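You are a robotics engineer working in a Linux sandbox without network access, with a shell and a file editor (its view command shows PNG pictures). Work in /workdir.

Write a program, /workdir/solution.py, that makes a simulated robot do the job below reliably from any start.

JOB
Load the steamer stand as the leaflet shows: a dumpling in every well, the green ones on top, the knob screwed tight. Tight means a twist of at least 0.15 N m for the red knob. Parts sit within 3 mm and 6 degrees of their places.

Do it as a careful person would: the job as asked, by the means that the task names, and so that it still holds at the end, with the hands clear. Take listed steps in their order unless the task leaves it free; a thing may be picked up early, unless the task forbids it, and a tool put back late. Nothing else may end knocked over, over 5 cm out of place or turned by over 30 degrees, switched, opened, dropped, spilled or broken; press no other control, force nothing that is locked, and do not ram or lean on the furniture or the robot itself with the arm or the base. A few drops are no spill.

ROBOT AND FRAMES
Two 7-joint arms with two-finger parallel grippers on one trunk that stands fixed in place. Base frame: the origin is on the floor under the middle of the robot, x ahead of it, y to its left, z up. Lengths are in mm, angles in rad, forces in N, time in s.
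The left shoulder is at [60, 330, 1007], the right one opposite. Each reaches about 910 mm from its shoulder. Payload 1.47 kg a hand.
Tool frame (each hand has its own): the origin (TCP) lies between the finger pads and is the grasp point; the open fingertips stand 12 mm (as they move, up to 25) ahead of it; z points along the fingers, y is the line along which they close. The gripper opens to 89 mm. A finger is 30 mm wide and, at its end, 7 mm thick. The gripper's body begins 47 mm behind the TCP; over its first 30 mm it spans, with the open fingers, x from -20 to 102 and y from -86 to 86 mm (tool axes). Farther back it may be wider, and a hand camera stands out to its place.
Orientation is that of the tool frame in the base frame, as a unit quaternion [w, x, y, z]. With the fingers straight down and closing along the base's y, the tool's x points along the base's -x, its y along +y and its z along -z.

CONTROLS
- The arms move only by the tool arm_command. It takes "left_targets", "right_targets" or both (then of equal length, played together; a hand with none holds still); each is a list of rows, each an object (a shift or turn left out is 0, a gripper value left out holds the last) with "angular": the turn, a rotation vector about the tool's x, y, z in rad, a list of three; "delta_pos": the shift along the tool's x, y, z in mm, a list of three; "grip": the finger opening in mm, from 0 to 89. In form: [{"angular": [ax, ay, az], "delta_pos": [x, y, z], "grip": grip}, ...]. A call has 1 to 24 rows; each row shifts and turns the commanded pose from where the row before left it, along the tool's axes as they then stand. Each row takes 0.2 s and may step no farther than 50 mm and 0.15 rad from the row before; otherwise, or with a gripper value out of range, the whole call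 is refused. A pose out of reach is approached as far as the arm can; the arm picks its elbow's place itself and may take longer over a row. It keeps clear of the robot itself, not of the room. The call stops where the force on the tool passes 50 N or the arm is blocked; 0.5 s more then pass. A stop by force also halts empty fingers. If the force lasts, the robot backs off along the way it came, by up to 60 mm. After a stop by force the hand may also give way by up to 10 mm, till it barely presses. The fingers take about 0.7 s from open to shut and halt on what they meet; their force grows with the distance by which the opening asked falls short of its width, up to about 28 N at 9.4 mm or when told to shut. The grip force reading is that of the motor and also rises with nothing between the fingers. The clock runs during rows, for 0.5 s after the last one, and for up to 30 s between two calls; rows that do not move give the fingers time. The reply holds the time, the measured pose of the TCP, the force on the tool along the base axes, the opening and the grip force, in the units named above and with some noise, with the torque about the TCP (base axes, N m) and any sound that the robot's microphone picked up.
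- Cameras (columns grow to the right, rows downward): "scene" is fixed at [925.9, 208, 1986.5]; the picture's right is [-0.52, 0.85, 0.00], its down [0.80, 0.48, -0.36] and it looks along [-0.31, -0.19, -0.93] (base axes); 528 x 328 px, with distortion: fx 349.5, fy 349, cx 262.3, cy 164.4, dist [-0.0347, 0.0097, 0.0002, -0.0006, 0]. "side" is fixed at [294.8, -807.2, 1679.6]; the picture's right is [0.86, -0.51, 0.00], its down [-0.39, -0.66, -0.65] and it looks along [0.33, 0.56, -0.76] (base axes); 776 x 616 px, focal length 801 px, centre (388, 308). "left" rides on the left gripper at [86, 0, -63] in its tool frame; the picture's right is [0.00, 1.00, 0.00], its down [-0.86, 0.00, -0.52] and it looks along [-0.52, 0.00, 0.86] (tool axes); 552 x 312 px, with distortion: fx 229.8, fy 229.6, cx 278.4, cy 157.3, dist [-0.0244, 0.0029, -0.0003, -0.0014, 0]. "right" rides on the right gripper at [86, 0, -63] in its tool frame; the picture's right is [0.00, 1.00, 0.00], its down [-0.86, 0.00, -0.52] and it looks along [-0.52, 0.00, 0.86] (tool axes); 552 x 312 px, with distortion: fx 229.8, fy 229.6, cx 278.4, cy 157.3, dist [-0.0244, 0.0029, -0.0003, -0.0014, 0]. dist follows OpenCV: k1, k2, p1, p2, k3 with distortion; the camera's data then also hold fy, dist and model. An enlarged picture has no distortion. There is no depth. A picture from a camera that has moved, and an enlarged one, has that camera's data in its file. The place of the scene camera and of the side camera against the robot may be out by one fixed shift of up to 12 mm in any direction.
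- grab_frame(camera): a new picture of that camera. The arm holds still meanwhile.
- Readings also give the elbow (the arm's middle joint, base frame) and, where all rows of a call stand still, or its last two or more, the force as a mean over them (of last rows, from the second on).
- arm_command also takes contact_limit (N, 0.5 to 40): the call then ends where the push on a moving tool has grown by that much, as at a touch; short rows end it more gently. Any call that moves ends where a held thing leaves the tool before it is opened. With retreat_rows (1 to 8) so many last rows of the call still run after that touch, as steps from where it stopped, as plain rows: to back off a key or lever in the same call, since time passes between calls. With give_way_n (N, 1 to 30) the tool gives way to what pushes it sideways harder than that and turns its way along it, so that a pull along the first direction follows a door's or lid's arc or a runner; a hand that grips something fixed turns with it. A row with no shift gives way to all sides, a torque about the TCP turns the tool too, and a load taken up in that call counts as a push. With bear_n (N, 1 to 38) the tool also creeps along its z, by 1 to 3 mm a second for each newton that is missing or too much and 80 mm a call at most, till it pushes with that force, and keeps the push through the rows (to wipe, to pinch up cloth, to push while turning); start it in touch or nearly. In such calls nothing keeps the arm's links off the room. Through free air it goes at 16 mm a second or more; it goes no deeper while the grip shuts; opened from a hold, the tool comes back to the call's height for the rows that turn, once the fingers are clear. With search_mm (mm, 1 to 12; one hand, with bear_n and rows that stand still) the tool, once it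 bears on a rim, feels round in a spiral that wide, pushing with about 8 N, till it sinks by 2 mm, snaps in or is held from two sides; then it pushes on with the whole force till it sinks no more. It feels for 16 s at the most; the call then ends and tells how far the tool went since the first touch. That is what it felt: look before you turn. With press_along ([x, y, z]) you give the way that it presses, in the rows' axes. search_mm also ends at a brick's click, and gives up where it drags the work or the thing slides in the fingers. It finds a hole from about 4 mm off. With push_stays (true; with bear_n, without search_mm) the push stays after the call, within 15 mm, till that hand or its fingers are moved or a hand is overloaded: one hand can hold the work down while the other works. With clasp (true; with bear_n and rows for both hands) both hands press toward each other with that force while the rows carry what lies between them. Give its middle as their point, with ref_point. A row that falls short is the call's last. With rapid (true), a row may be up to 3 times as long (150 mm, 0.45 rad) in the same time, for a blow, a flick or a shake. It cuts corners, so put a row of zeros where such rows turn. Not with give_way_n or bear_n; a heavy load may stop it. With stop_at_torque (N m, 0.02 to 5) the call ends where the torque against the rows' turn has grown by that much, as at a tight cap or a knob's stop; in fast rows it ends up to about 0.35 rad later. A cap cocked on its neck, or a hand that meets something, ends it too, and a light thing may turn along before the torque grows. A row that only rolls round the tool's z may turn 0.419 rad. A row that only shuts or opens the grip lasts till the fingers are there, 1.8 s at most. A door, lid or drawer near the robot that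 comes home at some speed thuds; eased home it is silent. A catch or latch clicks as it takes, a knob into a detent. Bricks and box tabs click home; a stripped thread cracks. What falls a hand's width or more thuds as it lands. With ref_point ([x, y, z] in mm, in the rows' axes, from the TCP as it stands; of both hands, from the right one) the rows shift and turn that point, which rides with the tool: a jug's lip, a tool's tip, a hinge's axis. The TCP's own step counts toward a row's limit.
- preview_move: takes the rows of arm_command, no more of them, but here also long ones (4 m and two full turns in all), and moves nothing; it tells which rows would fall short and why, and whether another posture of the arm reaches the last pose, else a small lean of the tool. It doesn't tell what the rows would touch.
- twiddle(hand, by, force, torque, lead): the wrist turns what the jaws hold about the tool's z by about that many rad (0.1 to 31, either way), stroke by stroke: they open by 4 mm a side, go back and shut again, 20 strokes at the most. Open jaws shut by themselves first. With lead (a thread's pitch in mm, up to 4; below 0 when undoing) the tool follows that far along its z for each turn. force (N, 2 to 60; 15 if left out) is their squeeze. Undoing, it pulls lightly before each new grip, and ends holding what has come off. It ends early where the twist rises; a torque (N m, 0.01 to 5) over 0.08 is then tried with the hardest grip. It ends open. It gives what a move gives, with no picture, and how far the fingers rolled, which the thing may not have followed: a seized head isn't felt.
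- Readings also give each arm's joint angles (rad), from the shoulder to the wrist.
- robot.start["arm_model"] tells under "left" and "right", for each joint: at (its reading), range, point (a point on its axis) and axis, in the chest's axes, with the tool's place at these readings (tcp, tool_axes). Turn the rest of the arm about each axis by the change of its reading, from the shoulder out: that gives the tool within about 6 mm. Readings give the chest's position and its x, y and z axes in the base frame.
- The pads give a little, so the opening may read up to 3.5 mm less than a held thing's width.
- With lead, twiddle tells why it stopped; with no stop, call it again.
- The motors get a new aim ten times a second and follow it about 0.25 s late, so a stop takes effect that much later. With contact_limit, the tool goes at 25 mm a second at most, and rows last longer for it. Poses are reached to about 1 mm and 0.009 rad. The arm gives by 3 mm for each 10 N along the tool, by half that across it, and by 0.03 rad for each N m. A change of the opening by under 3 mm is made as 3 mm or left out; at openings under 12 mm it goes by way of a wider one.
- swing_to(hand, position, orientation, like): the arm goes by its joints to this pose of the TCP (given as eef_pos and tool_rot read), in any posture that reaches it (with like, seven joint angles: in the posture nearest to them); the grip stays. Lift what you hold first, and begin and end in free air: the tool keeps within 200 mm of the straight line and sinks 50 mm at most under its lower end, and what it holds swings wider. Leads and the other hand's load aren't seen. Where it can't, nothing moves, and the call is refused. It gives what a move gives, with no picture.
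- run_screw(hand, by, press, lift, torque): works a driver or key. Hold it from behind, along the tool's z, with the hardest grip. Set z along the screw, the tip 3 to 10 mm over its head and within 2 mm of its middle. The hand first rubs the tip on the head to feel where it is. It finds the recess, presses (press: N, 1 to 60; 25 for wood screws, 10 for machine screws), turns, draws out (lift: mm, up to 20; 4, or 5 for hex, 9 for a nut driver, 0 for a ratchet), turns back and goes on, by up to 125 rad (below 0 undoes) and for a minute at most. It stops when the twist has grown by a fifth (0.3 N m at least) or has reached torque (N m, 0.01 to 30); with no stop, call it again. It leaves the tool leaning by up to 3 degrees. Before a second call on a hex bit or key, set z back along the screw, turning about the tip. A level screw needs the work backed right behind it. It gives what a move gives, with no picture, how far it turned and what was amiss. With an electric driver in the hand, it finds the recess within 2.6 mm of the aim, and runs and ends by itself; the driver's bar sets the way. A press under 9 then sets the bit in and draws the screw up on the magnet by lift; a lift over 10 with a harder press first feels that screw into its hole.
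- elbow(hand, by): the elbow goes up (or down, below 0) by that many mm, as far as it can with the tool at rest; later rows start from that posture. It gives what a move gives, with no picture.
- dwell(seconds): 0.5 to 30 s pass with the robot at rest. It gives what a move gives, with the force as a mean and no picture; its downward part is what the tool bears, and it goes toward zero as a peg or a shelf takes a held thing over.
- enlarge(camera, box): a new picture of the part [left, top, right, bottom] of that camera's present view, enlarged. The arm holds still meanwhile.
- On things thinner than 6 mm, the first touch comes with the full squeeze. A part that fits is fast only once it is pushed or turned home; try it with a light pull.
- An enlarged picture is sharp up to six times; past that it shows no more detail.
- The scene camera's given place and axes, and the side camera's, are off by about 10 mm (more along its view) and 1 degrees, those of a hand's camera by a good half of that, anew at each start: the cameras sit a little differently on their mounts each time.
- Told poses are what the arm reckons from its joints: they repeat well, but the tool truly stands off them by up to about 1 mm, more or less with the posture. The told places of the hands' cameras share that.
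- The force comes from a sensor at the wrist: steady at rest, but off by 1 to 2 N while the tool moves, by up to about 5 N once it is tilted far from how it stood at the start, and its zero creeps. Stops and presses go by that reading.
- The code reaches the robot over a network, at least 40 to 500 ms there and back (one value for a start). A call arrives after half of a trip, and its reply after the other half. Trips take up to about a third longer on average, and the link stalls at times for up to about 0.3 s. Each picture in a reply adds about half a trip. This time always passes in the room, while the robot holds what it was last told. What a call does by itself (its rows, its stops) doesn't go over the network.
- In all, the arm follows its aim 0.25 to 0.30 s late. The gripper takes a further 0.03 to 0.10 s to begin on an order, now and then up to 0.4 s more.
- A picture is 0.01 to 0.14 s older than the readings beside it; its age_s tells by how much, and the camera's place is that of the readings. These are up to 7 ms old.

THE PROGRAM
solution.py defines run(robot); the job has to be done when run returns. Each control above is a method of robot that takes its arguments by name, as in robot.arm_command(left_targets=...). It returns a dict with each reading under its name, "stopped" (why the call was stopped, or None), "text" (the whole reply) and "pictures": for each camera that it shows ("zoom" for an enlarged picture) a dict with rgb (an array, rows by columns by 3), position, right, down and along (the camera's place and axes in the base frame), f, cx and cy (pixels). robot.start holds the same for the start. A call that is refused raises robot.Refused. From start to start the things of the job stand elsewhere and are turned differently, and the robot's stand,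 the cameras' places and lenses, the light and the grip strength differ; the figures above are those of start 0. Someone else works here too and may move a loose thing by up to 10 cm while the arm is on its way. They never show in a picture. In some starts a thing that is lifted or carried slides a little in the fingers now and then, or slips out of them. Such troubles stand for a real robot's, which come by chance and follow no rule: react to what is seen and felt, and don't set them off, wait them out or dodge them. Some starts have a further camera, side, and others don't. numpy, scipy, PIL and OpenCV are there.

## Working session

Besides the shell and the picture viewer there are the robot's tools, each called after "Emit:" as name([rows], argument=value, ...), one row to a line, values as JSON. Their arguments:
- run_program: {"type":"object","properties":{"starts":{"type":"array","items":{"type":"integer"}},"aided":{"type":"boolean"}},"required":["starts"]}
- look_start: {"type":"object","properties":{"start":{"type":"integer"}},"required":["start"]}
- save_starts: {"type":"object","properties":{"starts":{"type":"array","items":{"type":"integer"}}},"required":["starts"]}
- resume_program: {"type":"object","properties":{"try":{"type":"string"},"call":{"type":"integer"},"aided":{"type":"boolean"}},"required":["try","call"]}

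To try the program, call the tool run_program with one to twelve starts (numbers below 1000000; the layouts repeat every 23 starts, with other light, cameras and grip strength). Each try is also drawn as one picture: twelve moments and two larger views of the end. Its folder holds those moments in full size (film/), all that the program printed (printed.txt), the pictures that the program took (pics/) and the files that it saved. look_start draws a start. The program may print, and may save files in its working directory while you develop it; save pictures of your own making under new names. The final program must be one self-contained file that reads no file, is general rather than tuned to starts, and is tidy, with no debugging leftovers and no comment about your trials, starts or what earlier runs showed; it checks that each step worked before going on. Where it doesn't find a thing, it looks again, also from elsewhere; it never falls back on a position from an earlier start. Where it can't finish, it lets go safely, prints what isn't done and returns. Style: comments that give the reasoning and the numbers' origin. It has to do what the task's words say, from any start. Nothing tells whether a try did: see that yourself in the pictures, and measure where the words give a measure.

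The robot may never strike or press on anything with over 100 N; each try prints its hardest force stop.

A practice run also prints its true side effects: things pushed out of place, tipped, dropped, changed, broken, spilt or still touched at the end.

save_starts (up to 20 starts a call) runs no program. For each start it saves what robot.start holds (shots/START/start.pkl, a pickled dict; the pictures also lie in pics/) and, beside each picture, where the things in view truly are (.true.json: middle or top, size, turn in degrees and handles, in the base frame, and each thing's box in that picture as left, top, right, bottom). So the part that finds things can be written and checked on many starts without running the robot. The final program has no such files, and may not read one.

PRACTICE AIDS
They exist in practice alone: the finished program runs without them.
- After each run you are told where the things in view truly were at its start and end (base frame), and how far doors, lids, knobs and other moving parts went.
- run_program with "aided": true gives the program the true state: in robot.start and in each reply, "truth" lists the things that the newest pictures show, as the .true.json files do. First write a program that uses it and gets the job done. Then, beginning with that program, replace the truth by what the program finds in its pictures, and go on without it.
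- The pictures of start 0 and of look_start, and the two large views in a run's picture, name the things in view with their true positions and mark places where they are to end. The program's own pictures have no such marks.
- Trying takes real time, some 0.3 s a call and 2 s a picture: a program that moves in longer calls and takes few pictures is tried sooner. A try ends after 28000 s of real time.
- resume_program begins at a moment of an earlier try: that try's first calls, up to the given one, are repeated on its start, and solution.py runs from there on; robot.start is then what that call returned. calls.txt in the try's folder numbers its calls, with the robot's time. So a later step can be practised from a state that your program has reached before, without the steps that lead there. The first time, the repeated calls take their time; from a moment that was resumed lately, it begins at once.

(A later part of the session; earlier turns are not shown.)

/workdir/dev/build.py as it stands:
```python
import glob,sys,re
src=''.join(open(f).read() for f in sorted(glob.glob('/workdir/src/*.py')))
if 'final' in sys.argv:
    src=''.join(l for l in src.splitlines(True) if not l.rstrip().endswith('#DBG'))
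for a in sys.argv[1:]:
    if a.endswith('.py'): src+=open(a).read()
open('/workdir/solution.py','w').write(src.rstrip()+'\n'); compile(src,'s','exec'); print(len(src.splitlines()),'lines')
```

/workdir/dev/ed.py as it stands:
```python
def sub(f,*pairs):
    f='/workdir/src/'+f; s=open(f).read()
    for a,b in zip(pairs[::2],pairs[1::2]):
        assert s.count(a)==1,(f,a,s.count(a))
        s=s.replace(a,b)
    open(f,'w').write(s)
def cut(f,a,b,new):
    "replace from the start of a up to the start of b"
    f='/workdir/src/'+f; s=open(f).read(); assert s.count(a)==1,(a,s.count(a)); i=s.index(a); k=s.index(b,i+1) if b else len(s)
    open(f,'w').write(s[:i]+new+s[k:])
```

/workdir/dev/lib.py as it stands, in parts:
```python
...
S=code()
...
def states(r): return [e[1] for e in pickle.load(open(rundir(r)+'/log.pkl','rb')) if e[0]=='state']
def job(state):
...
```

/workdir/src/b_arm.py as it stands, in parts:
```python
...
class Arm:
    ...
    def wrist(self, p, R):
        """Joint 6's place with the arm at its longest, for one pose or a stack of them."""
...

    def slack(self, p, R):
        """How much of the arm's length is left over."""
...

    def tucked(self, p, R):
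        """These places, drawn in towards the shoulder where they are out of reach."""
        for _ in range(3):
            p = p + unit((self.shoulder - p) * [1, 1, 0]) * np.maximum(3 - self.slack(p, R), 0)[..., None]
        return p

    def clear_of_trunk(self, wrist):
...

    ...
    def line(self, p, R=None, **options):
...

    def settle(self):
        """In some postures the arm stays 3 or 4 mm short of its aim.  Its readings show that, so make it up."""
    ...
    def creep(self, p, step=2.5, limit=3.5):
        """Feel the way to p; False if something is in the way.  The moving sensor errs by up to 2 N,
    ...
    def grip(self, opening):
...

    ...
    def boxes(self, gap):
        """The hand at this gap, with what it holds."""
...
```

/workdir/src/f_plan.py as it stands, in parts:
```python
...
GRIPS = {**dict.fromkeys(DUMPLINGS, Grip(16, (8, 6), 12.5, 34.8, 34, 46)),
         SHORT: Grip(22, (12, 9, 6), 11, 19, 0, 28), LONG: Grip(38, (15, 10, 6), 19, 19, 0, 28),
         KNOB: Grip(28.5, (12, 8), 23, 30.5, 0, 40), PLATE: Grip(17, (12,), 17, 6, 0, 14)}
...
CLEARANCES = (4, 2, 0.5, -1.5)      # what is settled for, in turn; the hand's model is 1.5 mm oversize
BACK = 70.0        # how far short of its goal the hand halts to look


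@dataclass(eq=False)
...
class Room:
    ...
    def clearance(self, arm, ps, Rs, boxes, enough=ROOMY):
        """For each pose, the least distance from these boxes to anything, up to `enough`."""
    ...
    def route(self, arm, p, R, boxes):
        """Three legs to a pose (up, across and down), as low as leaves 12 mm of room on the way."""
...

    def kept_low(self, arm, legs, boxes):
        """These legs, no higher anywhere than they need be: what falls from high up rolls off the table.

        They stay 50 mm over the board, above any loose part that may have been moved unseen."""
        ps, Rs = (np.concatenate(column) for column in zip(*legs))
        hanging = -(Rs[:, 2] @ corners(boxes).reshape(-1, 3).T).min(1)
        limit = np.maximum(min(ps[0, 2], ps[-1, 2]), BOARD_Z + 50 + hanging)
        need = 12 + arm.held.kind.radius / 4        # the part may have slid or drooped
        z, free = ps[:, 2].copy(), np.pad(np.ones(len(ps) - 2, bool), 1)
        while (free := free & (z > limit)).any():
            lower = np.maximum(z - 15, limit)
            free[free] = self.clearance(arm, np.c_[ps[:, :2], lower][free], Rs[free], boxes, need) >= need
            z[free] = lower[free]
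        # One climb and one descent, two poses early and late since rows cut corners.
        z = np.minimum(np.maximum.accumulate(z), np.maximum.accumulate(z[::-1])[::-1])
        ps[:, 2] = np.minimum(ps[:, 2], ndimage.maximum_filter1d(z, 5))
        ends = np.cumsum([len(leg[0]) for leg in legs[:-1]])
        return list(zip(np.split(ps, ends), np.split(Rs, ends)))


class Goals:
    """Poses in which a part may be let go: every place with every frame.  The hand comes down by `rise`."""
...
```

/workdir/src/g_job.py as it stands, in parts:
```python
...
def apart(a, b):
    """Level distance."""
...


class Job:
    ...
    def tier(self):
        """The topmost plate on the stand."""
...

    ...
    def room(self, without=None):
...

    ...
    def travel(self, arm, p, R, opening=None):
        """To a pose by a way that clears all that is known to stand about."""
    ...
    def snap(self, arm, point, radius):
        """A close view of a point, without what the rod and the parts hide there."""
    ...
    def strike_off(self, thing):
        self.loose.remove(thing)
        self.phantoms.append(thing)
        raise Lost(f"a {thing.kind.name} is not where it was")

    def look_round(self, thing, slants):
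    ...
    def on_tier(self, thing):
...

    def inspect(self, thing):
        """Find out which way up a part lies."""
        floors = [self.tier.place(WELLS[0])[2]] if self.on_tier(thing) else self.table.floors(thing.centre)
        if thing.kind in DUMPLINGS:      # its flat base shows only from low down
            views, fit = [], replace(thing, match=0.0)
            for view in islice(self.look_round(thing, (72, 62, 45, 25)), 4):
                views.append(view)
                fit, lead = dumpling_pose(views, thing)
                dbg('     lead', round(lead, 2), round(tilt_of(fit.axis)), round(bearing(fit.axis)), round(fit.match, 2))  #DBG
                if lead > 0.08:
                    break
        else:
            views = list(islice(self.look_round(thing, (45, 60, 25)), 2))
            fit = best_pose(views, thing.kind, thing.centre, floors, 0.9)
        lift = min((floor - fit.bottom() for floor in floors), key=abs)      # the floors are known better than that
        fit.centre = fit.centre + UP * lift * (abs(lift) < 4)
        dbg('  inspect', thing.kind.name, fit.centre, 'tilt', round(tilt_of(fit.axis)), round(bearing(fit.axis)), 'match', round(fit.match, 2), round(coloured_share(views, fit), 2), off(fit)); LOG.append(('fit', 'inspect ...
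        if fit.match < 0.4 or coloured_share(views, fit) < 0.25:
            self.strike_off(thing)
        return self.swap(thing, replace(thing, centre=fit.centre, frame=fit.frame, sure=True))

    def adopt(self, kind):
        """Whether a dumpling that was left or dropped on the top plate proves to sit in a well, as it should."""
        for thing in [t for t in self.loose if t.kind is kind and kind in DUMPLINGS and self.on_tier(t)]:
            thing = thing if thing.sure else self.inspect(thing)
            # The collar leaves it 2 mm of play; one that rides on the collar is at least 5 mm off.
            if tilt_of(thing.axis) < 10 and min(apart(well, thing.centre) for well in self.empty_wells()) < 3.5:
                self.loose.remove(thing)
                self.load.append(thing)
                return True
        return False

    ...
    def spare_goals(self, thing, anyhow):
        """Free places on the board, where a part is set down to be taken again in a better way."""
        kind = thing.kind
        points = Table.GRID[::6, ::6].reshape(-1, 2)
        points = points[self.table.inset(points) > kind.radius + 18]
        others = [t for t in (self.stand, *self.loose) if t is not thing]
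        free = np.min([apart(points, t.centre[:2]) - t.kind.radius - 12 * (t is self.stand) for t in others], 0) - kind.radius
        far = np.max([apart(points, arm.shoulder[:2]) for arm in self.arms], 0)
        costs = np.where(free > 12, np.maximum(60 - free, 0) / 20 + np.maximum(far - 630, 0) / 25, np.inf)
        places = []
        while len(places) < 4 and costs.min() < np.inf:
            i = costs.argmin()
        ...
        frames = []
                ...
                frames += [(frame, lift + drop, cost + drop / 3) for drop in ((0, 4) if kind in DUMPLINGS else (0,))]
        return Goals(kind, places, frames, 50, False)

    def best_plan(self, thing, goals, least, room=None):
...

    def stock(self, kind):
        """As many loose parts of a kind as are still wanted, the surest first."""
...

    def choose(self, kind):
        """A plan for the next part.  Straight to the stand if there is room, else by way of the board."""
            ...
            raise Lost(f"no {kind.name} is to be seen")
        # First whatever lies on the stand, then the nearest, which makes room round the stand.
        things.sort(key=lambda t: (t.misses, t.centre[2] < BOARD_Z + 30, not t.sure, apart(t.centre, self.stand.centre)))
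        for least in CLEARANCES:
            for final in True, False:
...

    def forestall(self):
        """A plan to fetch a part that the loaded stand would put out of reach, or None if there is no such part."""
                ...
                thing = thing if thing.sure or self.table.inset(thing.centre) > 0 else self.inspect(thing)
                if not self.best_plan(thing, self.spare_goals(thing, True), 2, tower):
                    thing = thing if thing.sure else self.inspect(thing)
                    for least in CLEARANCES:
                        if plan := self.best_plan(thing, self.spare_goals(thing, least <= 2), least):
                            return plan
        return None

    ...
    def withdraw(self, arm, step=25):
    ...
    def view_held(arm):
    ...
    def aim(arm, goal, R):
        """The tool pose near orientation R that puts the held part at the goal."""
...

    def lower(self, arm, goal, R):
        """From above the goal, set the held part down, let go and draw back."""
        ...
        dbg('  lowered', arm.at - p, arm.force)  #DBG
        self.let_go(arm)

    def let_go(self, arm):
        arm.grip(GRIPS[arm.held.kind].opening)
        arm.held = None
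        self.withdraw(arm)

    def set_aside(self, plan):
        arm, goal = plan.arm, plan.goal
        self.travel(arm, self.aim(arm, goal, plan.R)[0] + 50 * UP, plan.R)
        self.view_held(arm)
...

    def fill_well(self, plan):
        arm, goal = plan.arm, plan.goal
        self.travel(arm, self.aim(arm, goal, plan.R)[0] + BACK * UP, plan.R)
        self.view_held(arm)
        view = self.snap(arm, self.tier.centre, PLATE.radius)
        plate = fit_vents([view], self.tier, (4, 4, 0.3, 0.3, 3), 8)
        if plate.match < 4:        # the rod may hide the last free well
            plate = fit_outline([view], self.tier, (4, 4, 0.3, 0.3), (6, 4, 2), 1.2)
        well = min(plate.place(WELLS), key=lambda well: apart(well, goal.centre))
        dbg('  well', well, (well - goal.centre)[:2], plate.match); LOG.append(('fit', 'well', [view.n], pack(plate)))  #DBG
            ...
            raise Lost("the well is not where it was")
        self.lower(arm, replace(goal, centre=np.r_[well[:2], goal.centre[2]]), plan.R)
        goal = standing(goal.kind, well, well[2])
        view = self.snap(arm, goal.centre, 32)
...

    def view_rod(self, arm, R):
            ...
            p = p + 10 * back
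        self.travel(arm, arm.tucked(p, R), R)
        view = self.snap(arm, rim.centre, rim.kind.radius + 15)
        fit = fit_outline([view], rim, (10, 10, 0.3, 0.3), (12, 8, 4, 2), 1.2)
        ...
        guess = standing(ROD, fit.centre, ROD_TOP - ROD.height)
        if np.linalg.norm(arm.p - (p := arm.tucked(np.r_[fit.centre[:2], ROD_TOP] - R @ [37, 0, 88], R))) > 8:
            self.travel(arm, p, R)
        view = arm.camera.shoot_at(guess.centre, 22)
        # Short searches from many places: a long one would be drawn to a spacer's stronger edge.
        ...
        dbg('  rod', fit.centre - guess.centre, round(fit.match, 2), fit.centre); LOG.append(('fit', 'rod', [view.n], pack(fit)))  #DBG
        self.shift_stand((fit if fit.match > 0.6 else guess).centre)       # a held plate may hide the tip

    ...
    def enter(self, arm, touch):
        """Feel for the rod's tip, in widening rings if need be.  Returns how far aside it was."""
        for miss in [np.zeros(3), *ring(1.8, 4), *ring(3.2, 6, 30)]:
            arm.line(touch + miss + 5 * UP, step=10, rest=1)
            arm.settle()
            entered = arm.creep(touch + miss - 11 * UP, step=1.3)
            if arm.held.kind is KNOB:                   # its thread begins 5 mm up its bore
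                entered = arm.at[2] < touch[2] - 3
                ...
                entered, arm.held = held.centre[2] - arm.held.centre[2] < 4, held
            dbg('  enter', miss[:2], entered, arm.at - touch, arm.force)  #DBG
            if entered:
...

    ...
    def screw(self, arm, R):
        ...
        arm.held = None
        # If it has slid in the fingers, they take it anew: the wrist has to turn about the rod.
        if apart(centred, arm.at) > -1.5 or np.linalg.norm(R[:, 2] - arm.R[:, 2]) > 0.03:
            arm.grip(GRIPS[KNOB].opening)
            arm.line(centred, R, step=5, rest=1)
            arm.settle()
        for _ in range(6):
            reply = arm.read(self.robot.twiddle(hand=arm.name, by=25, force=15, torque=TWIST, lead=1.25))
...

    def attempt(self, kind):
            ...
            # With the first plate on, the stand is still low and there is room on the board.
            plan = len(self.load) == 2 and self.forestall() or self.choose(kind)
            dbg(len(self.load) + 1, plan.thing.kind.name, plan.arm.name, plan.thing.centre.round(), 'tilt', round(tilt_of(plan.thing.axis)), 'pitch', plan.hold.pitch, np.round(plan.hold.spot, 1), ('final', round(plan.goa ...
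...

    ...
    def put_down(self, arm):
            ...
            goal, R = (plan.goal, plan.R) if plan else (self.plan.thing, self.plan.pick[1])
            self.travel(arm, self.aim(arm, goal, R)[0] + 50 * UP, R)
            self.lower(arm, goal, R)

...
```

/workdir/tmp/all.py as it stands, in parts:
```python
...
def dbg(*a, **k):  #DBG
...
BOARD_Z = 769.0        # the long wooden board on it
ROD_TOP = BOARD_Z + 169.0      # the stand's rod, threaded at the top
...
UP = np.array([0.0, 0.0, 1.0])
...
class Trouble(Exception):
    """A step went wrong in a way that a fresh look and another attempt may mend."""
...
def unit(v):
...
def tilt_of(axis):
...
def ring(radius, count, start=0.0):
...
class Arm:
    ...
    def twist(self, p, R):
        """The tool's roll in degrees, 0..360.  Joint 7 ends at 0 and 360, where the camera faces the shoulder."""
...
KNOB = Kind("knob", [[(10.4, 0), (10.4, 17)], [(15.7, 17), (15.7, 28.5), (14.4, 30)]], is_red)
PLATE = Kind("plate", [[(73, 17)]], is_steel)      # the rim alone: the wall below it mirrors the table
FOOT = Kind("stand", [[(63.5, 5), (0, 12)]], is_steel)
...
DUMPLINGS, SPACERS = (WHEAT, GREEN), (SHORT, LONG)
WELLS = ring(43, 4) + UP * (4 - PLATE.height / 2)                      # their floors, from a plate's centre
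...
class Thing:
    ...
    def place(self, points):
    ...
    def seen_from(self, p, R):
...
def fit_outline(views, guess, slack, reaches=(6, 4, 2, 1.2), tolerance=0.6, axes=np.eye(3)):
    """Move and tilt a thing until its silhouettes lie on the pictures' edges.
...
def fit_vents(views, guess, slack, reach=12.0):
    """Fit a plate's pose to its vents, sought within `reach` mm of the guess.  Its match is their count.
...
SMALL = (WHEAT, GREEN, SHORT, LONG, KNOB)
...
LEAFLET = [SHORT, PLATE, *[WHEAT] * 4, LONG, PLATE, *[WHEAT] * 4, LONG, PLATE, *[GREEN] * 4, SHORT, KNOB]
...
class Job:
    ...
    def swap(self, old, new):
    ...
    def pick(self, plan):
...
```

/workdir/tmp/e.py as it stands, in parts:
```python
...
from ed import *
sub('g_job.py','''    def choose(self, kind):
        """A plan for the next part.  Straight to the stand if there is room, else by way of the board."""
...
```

```bash
cd /workdir && cat > dev/e20.py <<'E'
import sys; sys.path.insert(0,'dev')
from ed import *
sub('b_arm.py','''    def tucked(self, p, R):
        """These places, drawn in towards the shoulder where they are out of reach."""
        for _ in range(3):
            p = p + unit((self.shoulder - p) * [1, 1, 0]) * np.maximum(3 - self.slack(p, R), 0)[..., None]''',
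'''    def tucked(self, p, R, spare=3):
        """These places, drawn in towards the shoulder where they are out of reach."""
        for _ in range(3):
            p = p + unit((self.shoulder - p) * [1, 1, 0]) * np.maximum(spare - self.slack(p, R), 0)[..., None]''')
sub('f_plan.py','''BACK = 70.0        # how far short of its goal the hand halts to look
''','''BACK = 70.0        # how far short of its goal the hand halts to look
LOW = 45.0         # how high parts are carried: just over the tallest one, since what falls from high up rolls far
''',
'''        """These legs, no higher anywhere than they need be: what falls from high up rolls off the table.

        They stay 50 mm over the board, above any loose part that may have been moved unseen."""
''','''        """These legs, no higher anywhere than they need be."""
''','BOARD_Z + 50 + hanging','BOARD_Z + LOW + hanging',
'''    def kept_low(self''','''    def gate(self, arm, p, R, boxes):
        """The place from which to go level to a pose beside the rod, so that the way there is lowest."""
        def summit(q):
            try:
                return self.route(arm, q, R, boxes)[1][0][0, 2]
            except Trouble:
                return np.inf

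        needs = np.minimum(self.clearance(arm, p[None], R[None], boxes, 10) - 1 + np.linspace(0, 100, 11) / 8, 10)
        gates = [q for q in p + ring(100, 18) if arm.slack(q, R) > 8 and arm.clear_of_trunk(arm.wrist(q, R))
                 and (self.clearance(arm, np.linspace(p, q, 11), np.array([R] * 11), boxes, 10) >= needs).all()]
        return min([p] + sorted(gates, key=lambda q: np.linalg.norm(q - arm.p))[:6], key=summit)

    def kept_low(self''')
sub('g_job.py',
'''        floors = [self.tier.place(WELLS[0])[2]] if self.on_tier(thing) else self.table.floors(thing.centre)
''','''        floors = self.table.floors(thing.centre)
        if self.on_tier(thing):
            floors = [self.tier.place(WELLS[0])[2]]
        elif apart(thing.centre, self.stand.centre) < FOOT.radius:
            floors = [BOARD_Z + FOOT.height]
''',
'''    def adopt(self, kind):''','''    def strays(self):
        """The parts that lie loose on the top plate."""
        return [thing for kind in SMALL for thing in self.stock(kind) if self.on_tier(thing)]

    def adopt(self, kind):''',
'''[t for t in self.loose if t.kind is kind and kind in DUMPLINGS and self.on_tier(t)]''','''[t for t in self.strays() if t.kind is kind and kind in DUMPLINGS]''',
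'''        # First whatever lies on the stand, then the nearest, which makes room round the stand.
        things.sort(key=lambda t: (t.misses, t.centre[2] < BOARD_Z + 30, not t.sure, apart(t.centre, self.stand.centre)))
''','''        # The nearest first, which makes room round the stand.
        things.sort(key=lambda t: (t.misses, not t.sure, apart(t.centre, self.stand.centre)))
''',
'''    def forestall(self):''','''    def fetch(self, thing):
        """A plan to bring a part to a free place on the board, or None."""
        thing = thing if thing.sure else self.inspect(thing)
        plans = (self.best_plan(thing, self.spare_goals(thing, least <= 2), least) for least in CLEARANCES)
        return next(filter(None, plans), None)

    def clear_tier(self):
        """A plan to take off what has fallen on the top plate, or None if nothing has."""
        strays = self.strays()
        plan = next(filter(None, map(self.fetch, strays)), None)
        if strays and not plan:
            raise Trouble(f"a {strays[0].kind.name} has fallen on the plate, where it can't be reached")
        return plan

    def forestall(self):''',
'''                if not self.best_plan(thing, self.spare_goals(thing, True), 2, tower):
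                    thing = thing if thing.sure else self.inspect(thing)
                    for least in CLEARANCES:
                        if plan := self.best_plan(thing, self.spare_goals(thing, least <= 2), least):
                            return plan
''','''                if not self.best_plan(thing, self.spare_goals(thing, True), 2, tower) and (plan := self.fetch(thing)):
                    return plan
''',
'''            plan = len(self.load) == 2 and self.forestall() or self.choose(kind)''','''            plan = self.clear_tier() or len(self.load) == 2 and self.forestall() or self.choose(kind)''',
'''        self.loose.remove(thing)
        self.withdraw(arm, step=12)
''','''        self.loose.remove(thing)
        arm.way_out = p - (BACK if kind is PLATE else LOW) * plan.way       # a plate's far edge droops by 20 mm
        self.withdraw(arm, step=12)
''',
'''        self.travel(arm, self.aim(arm, goal, plan.R)[0] + BACK * UP, plan.R)
        self.view_held(arm)
        view = self.snap(arm, self.tier.centre, PLATE.radius)
        plate = fit_vents([view], self.tier, (4, 4, 0.3, 0.3, 3), 8)
        if plate.match < 4:        # the rod may hide the last free well
            plate = fit_outline([view], self.tier, (4, 4, 0.3, 0.3), (6, 4, 2), 1.2)
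''','''        p = self.aim(arm, goal, plan.R)[0]
        self.travel(arm, self.room().gate(arm, p + LOW * UP, plan.R, arm.boxes(arm.gap)), plan.R)
        for height in LOW, BACK:
            arm.line(p + height * UP, step=25, rest=2)
            view = self.snap(arm, self.tier.centre, PLATE.radius)
            plate = fit_vents([view], self.tier, (4, 4, 0.3, 0.3, 3), 8)
            dbg('  vents', height, plate.match)  #DBG
            if plate.match >= 4:
                break
        else:        # the rod may hide the last free well
            plate = fit_outline([view], self.tier, (4, 4, 0.3, 0.3), (6, 4, 2), 1.2)
        self.view_held(arm)
''',
'''        self.lower(arm, replace(goal, centre=np.r_[well[:2], goal.centre[2]]), plan.R)
''','''        self.lower(arm, replace(goal, centre=np.r_[well[:2], goal.centre[2]]), plan.R, BACK)
''',
'''    def lower(self, arm, goal, R):''','''    def lower(self, arm, goal, R, rise=LOW):''',
'''        self.let_go(arm)

    def let_go(self, arm):
        arm.grip(GRIPS[arm.held.kind].opening)
        arm.held = None
        self.withdraw(arm)
''','''        arm.grip(GRIPS[goal.kind].opening)
        arm.held, arm.way_out = None, p + rise * UP
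        self.withdraw(arm)
''',
'''        self.travel(arm, self.aim(arm, goal, plan.R)[0] + 50 * UP, plan.R)''','''        self.travel(arm, self.aim(arm, goal, plan.R)[0] + LOW * UP, plan.R)''',
'''self.aim(arm, goal, R)[0] + 50 * UP, R)''','''self.aim(arm, goal, R)[0] + LOW * UP, R)''',
'''Goals(kind, places, frames, 50, False)''','''Goals(kind, places, frames, LOW, False)''',
'''        self.travel(arm, arm.tucked(p, R), R)
        view = self.snap(arm, rim.centre''','''        self.travel(arm, arm.tucked(p, R, 10), R)
        view = self.snap(arm, rim.centre''',
'''        if np.linalg.norm(arm.p - (p := arm.tucked(np.r_[fit.centre[:2], ROD_TOP] - R @ [37, 0, 88], R))) > 8:
            self.travel(arm, p, R)
''','''        p = np.r_[fit.centre[:2], ROD_TOP] - R @ [37, 0, 88]
        if arm.held.kind is PLATE and arm.slack(p, R) < 10:       # drawn in, it would hide the tip
            p = p - 40 * R[:, 0]
        if np.linalg.norm(arm.p - (p := arm.tucked(p, R, 10))) > 8:
            self.travel(arm, p, R)
''',
'''else guess).centre)       # a held plate may hide the tip''','''else guess).centre)''',
'''        """Feel for the rod's tip, in widening rings if need be.  Returns how far aside it was."""
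        for miss in [np.zeros(3), *ring(1.8, 4), *ring(3.2, 6, 30)]:
            arm.line(touch + miss + 5 * UP, step=10, rest=1)
            arm.settle()
            entered = arm.creep(touch + miss - 11 * UP, step=1.3)
''','''        """Feel for the rod's tip.  Returns how far aside it was."""
        miss = push = np.zeros(3)
        # The tip's chamfer pushes the bore towards the rod.  Where that doesn't tell, the search goes in rings.
        for tries, spot in enumerate([miss, *ring(1.5, 6), *ring(3, 9)]):
            miss = miss + 0.8 * unit(push) if tries % 4 and np.linalg.norm(push) > 0.8 else spot
            arm.line(touch + miss + 5 * UP, step=10, rest=2)
            arm.settle()
            free = arm.force
            entered = arm.creep(touch + miss - 11 * UP, step=1.3, limit=4.5)
            push = (arm.force - free) * [1, 1, 0]
''',
'''dbg('  enter', miss[:2], entered, arm.at - touch, arm.force)''','''dbg('  enter', miss[:2], entered, arm.at - touch, arm.force, push[:2])''',
'''        # If it has slid in the fingers, they take it anew: the wrist has to turn about the rod.
        if apart(centred, arm.at) > -1.5 or np.linalg.norm(R[:, 2] - arm.R[:, 2]) > 0.03:
            arm.grip(GRIPS[KNOB].opening)
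            arm.line(centred, R, step=5, rest=1)
            arm.settle()
''','''        # It may have slid in the fingers, so they take it anew: the wrist has to turn about the rod.
        arm.grip(GRIPS[KNOB].opening)
        arm.line(centred, R, step=5, rest=1)
        arm.settle()
''')
E
python3 dev/e20.py && python3 dev/build.py && cat dev/r4.py
```

```text
2073 lines
from lib import *
import time
def show(p,t0): print('  ',p and (p.thing.kind.name,p.arm.name,p.thing.centre.round(),p.hold.pitch,p.hold.height,np.round(p.hold.spot),p.final,p.goal.centre.round(),round(S.tilt_of(p.goal.axis)),round(p.mark,1)),round(time.time()-t0,1))
for r,n in ('033_start4',19),('033_start3',19),('033_start0',19),('033_start2',8),('033_start7',15),('033_start21',5),('033_start19',13),('033_start19',12):
    ss=[s for s in states(r) if len(s['load'])==n]; j=job(ss[min(1,len(ss)-1) if r[-1] in '34' else 0]); j.inspect=lambda t:j.swap(t,S.replace(t,sure=True))
    t0=time.time(); p=j.choose(S.LEAFLET[n]); show(p,t0)
    a=p.arm; a.R=p.pick[1]; a.held=p.thing.seen_from(*p.pick); a.p=p.pick[0]-70*p.way; a.gap=S.GRIPS[p.thing.kind].width; j.loose.remove(p.thing)
    a.joints=a.joints.copy(); a.joints[6]=np.radians(a.twist(a.p,a.R)-180)*a.side
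    to=j.aim(a,p.goal,p.R)[0]+70*S.UP if p.thing.kind in S.DUMPLINGS else a.tucked(np.r_[j.stand.centre[:2],S.ROD_TOP]-p.R@[37,0,88],p.R)
    room=j.room(); t0=time.time(); legs=room.route(a,to,p.R,a.boxes(a.gap)); t1=time.time(); low=room.kept_low(a,legs,a.boxes(a.gap))
    print('   level',legs[1][0][0,2].round(),round(t1-t0,2),round(time.time()-t1,2),[l[0][:,2].round().astype(int).tolist() for l in low], S.apart(low[1][0],j.stand.centre).round().astype(int).tolist())
```

```bash
cd /workdir && cat > dev/r5.py <<'E'
from lib import *
import time
def show(p,t0): print('  ',p and (p.thing.kind.name,p.arm.name,p.thing.centre.round(),p.hold.pitch,np.round(p.hold.spot),p.final,p.goal.centre.round(),round(S.tilt_of(p.goal.axis)),round(p.mark,1)),round(time.time()-t0,1))
if 1:
  for s in [s for s in states('034_start10') if len(s['load'])==14][1:3]:
    j=job(s); j.inspect=lambda t:j.swap(t,S.replace(t,sure=True)); print([(t.centre,S.tilt_of(t.axis)) for t in j.strays()])
    for t in j.strays(): t0=time.time(); show(j.fetch(t),t0)
for r in sys.argv[1:]:
  for n in 2,3,4,5,8,9,10,11,14,17:
    ss=[s for s in states(r) if len(s['load'])==n]; j=job(ss[-1]); j.inspect=lambda t:j.swap(t,S.replace(t,sure=True))
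    p=j.choose(S.LEAFLET[n])
    if not p.final: continue
    a=p.arm; a.R=p.pick[1]; a.held=p.thing.seen_from(*p.pick); a.p=p.pick[0]-45*p.way; a.gap=S.GRIPS[p.thing.kind].width; j.loose.remove(p.thing)
    a.joints=a.joints.copy(); a.joints[6]=np.radians(a.twist(a.p,a.R)-180)*a.side
    to=j.aim(a,p.goal,p.R)[0]+45*S.UP
    room=j.room(); B=a.boxes(a.gap); direct=room.route(a,to,p.R,B); t0=time.time(); g=room.gate(a,to,p.R,B); t1=time.time(); legs=room.route(a,g,p.R,B); low=room.kept_low(a,legs,B)
    print(r,n+1,a.name,(p.goal.centre-j.stand.centre).round(),'direct',(direct[1][0][0,2]-to[2]).round(),'gate',(g-to).round(),(legs[1][0][0,2]-to[2]).round(),round(t1-t0,2),low[1][0][::2,2].round().astype(int).tolist())
E
python3 dev/r5.py 034_start2 034_start3
```

```text
[(array([705.56,  36.43, 914.47]), np.float64(158.58780866666493))]
   ('green dumpling', 'right', array([706.,  36., 914.]), -135, array([ 7.,  0., 19.]), False, array([570., -70., 792.]), 85, np.float64(-11.4)) 0.4
[(array([705.93,  35.38, 916.71]), np.float64(22.684733699776903)), (array([708.09,  10.63, 912.91]), np.float64(0.0))]
   ('green dumpling', 'left', array([706.,  35., 917.]), -28, array([ 0.,  0., 24.]), False, array([570., -70., 784.]), 0, np.float64(-7.0)) 3.2
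   ('green dumpling', 'left', array([708.,  11., 913.]), -28, array([-10.,   0.,  24.]), False, array([570., -70., 784.]), 0, np.float64(-6.1)) 1.7
034_start2 3 left [30. 30. 46.] direct 125.0 gate [77. 64.  0.] 50.0 0.16 [854, 854, 862, 877, 892, 892, 937, 937, 937, 937, 922, 887, 887, 887]
034_start2 4 right [ 30. -30.  46.] direct 0.0 gate [0. 0. 0.] 0.0 0.02 [854, 887, 887, 887]
034_start2 5 right [-31.  30.  46.] direct 100.0 gate [-50. -87.   0.] 0.0 0.05 [854, 854, 854, 872, 887, 887]
034_start2 6 right [-31. -31.  46.] direct 0.0 gate [0. 0. 0.] 0.0 0.03 [854, 854, 854, 887, 887, 887]
034_start2 9 right [30. 31. 92.] direct 75.0 gate [ 77. -64.   0.] 0.0 0.05 [855, 855, 855, 855, 855, 900, 915, 915, 915]
034_start2 10 right [ 30. -30.  92.] direct 0.0 gate [0. 0. 0.] 0.0 0.02 [855, 870, 870, 870, 870, 870, 915, 915, 915]
034_start2 15 right [ 30.  31. 138.] direct 25.0 gate [ 50. -87.   0.] 0.0 0.03 [846, 846, 846, 846, 915, 960, 960]
034_start3 3 left [ 32. -33.  54.] direct 0.0 gate [0. 0. 0.] 0.0 0.02 [853, 853, 853, 854, 854, 878, 878, 878, 893, 893, 893, 893, 893]
034_start3 4 left [32. 28. 54.] direct 125.0 gate [-50.  87.   0.] 75.0 0.1 [878, 878, 878, 878, 878, 923, 938, 953, 953, 953, 893, 893, 893]
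034_start3 5 right [-29. -32.  46.] direct 0.0 gate [0. 0. 0.] 0.0 0.02 [857, 857, 857, 857, 872, 887, 887, 887]
034_start3 15 right [ 31. -31. 142.] direct 0.0 gate [0. 0. 0.] 0.0 0.02 [858, 858, 858, 858, 874, 904, 979, 979, 979]
```

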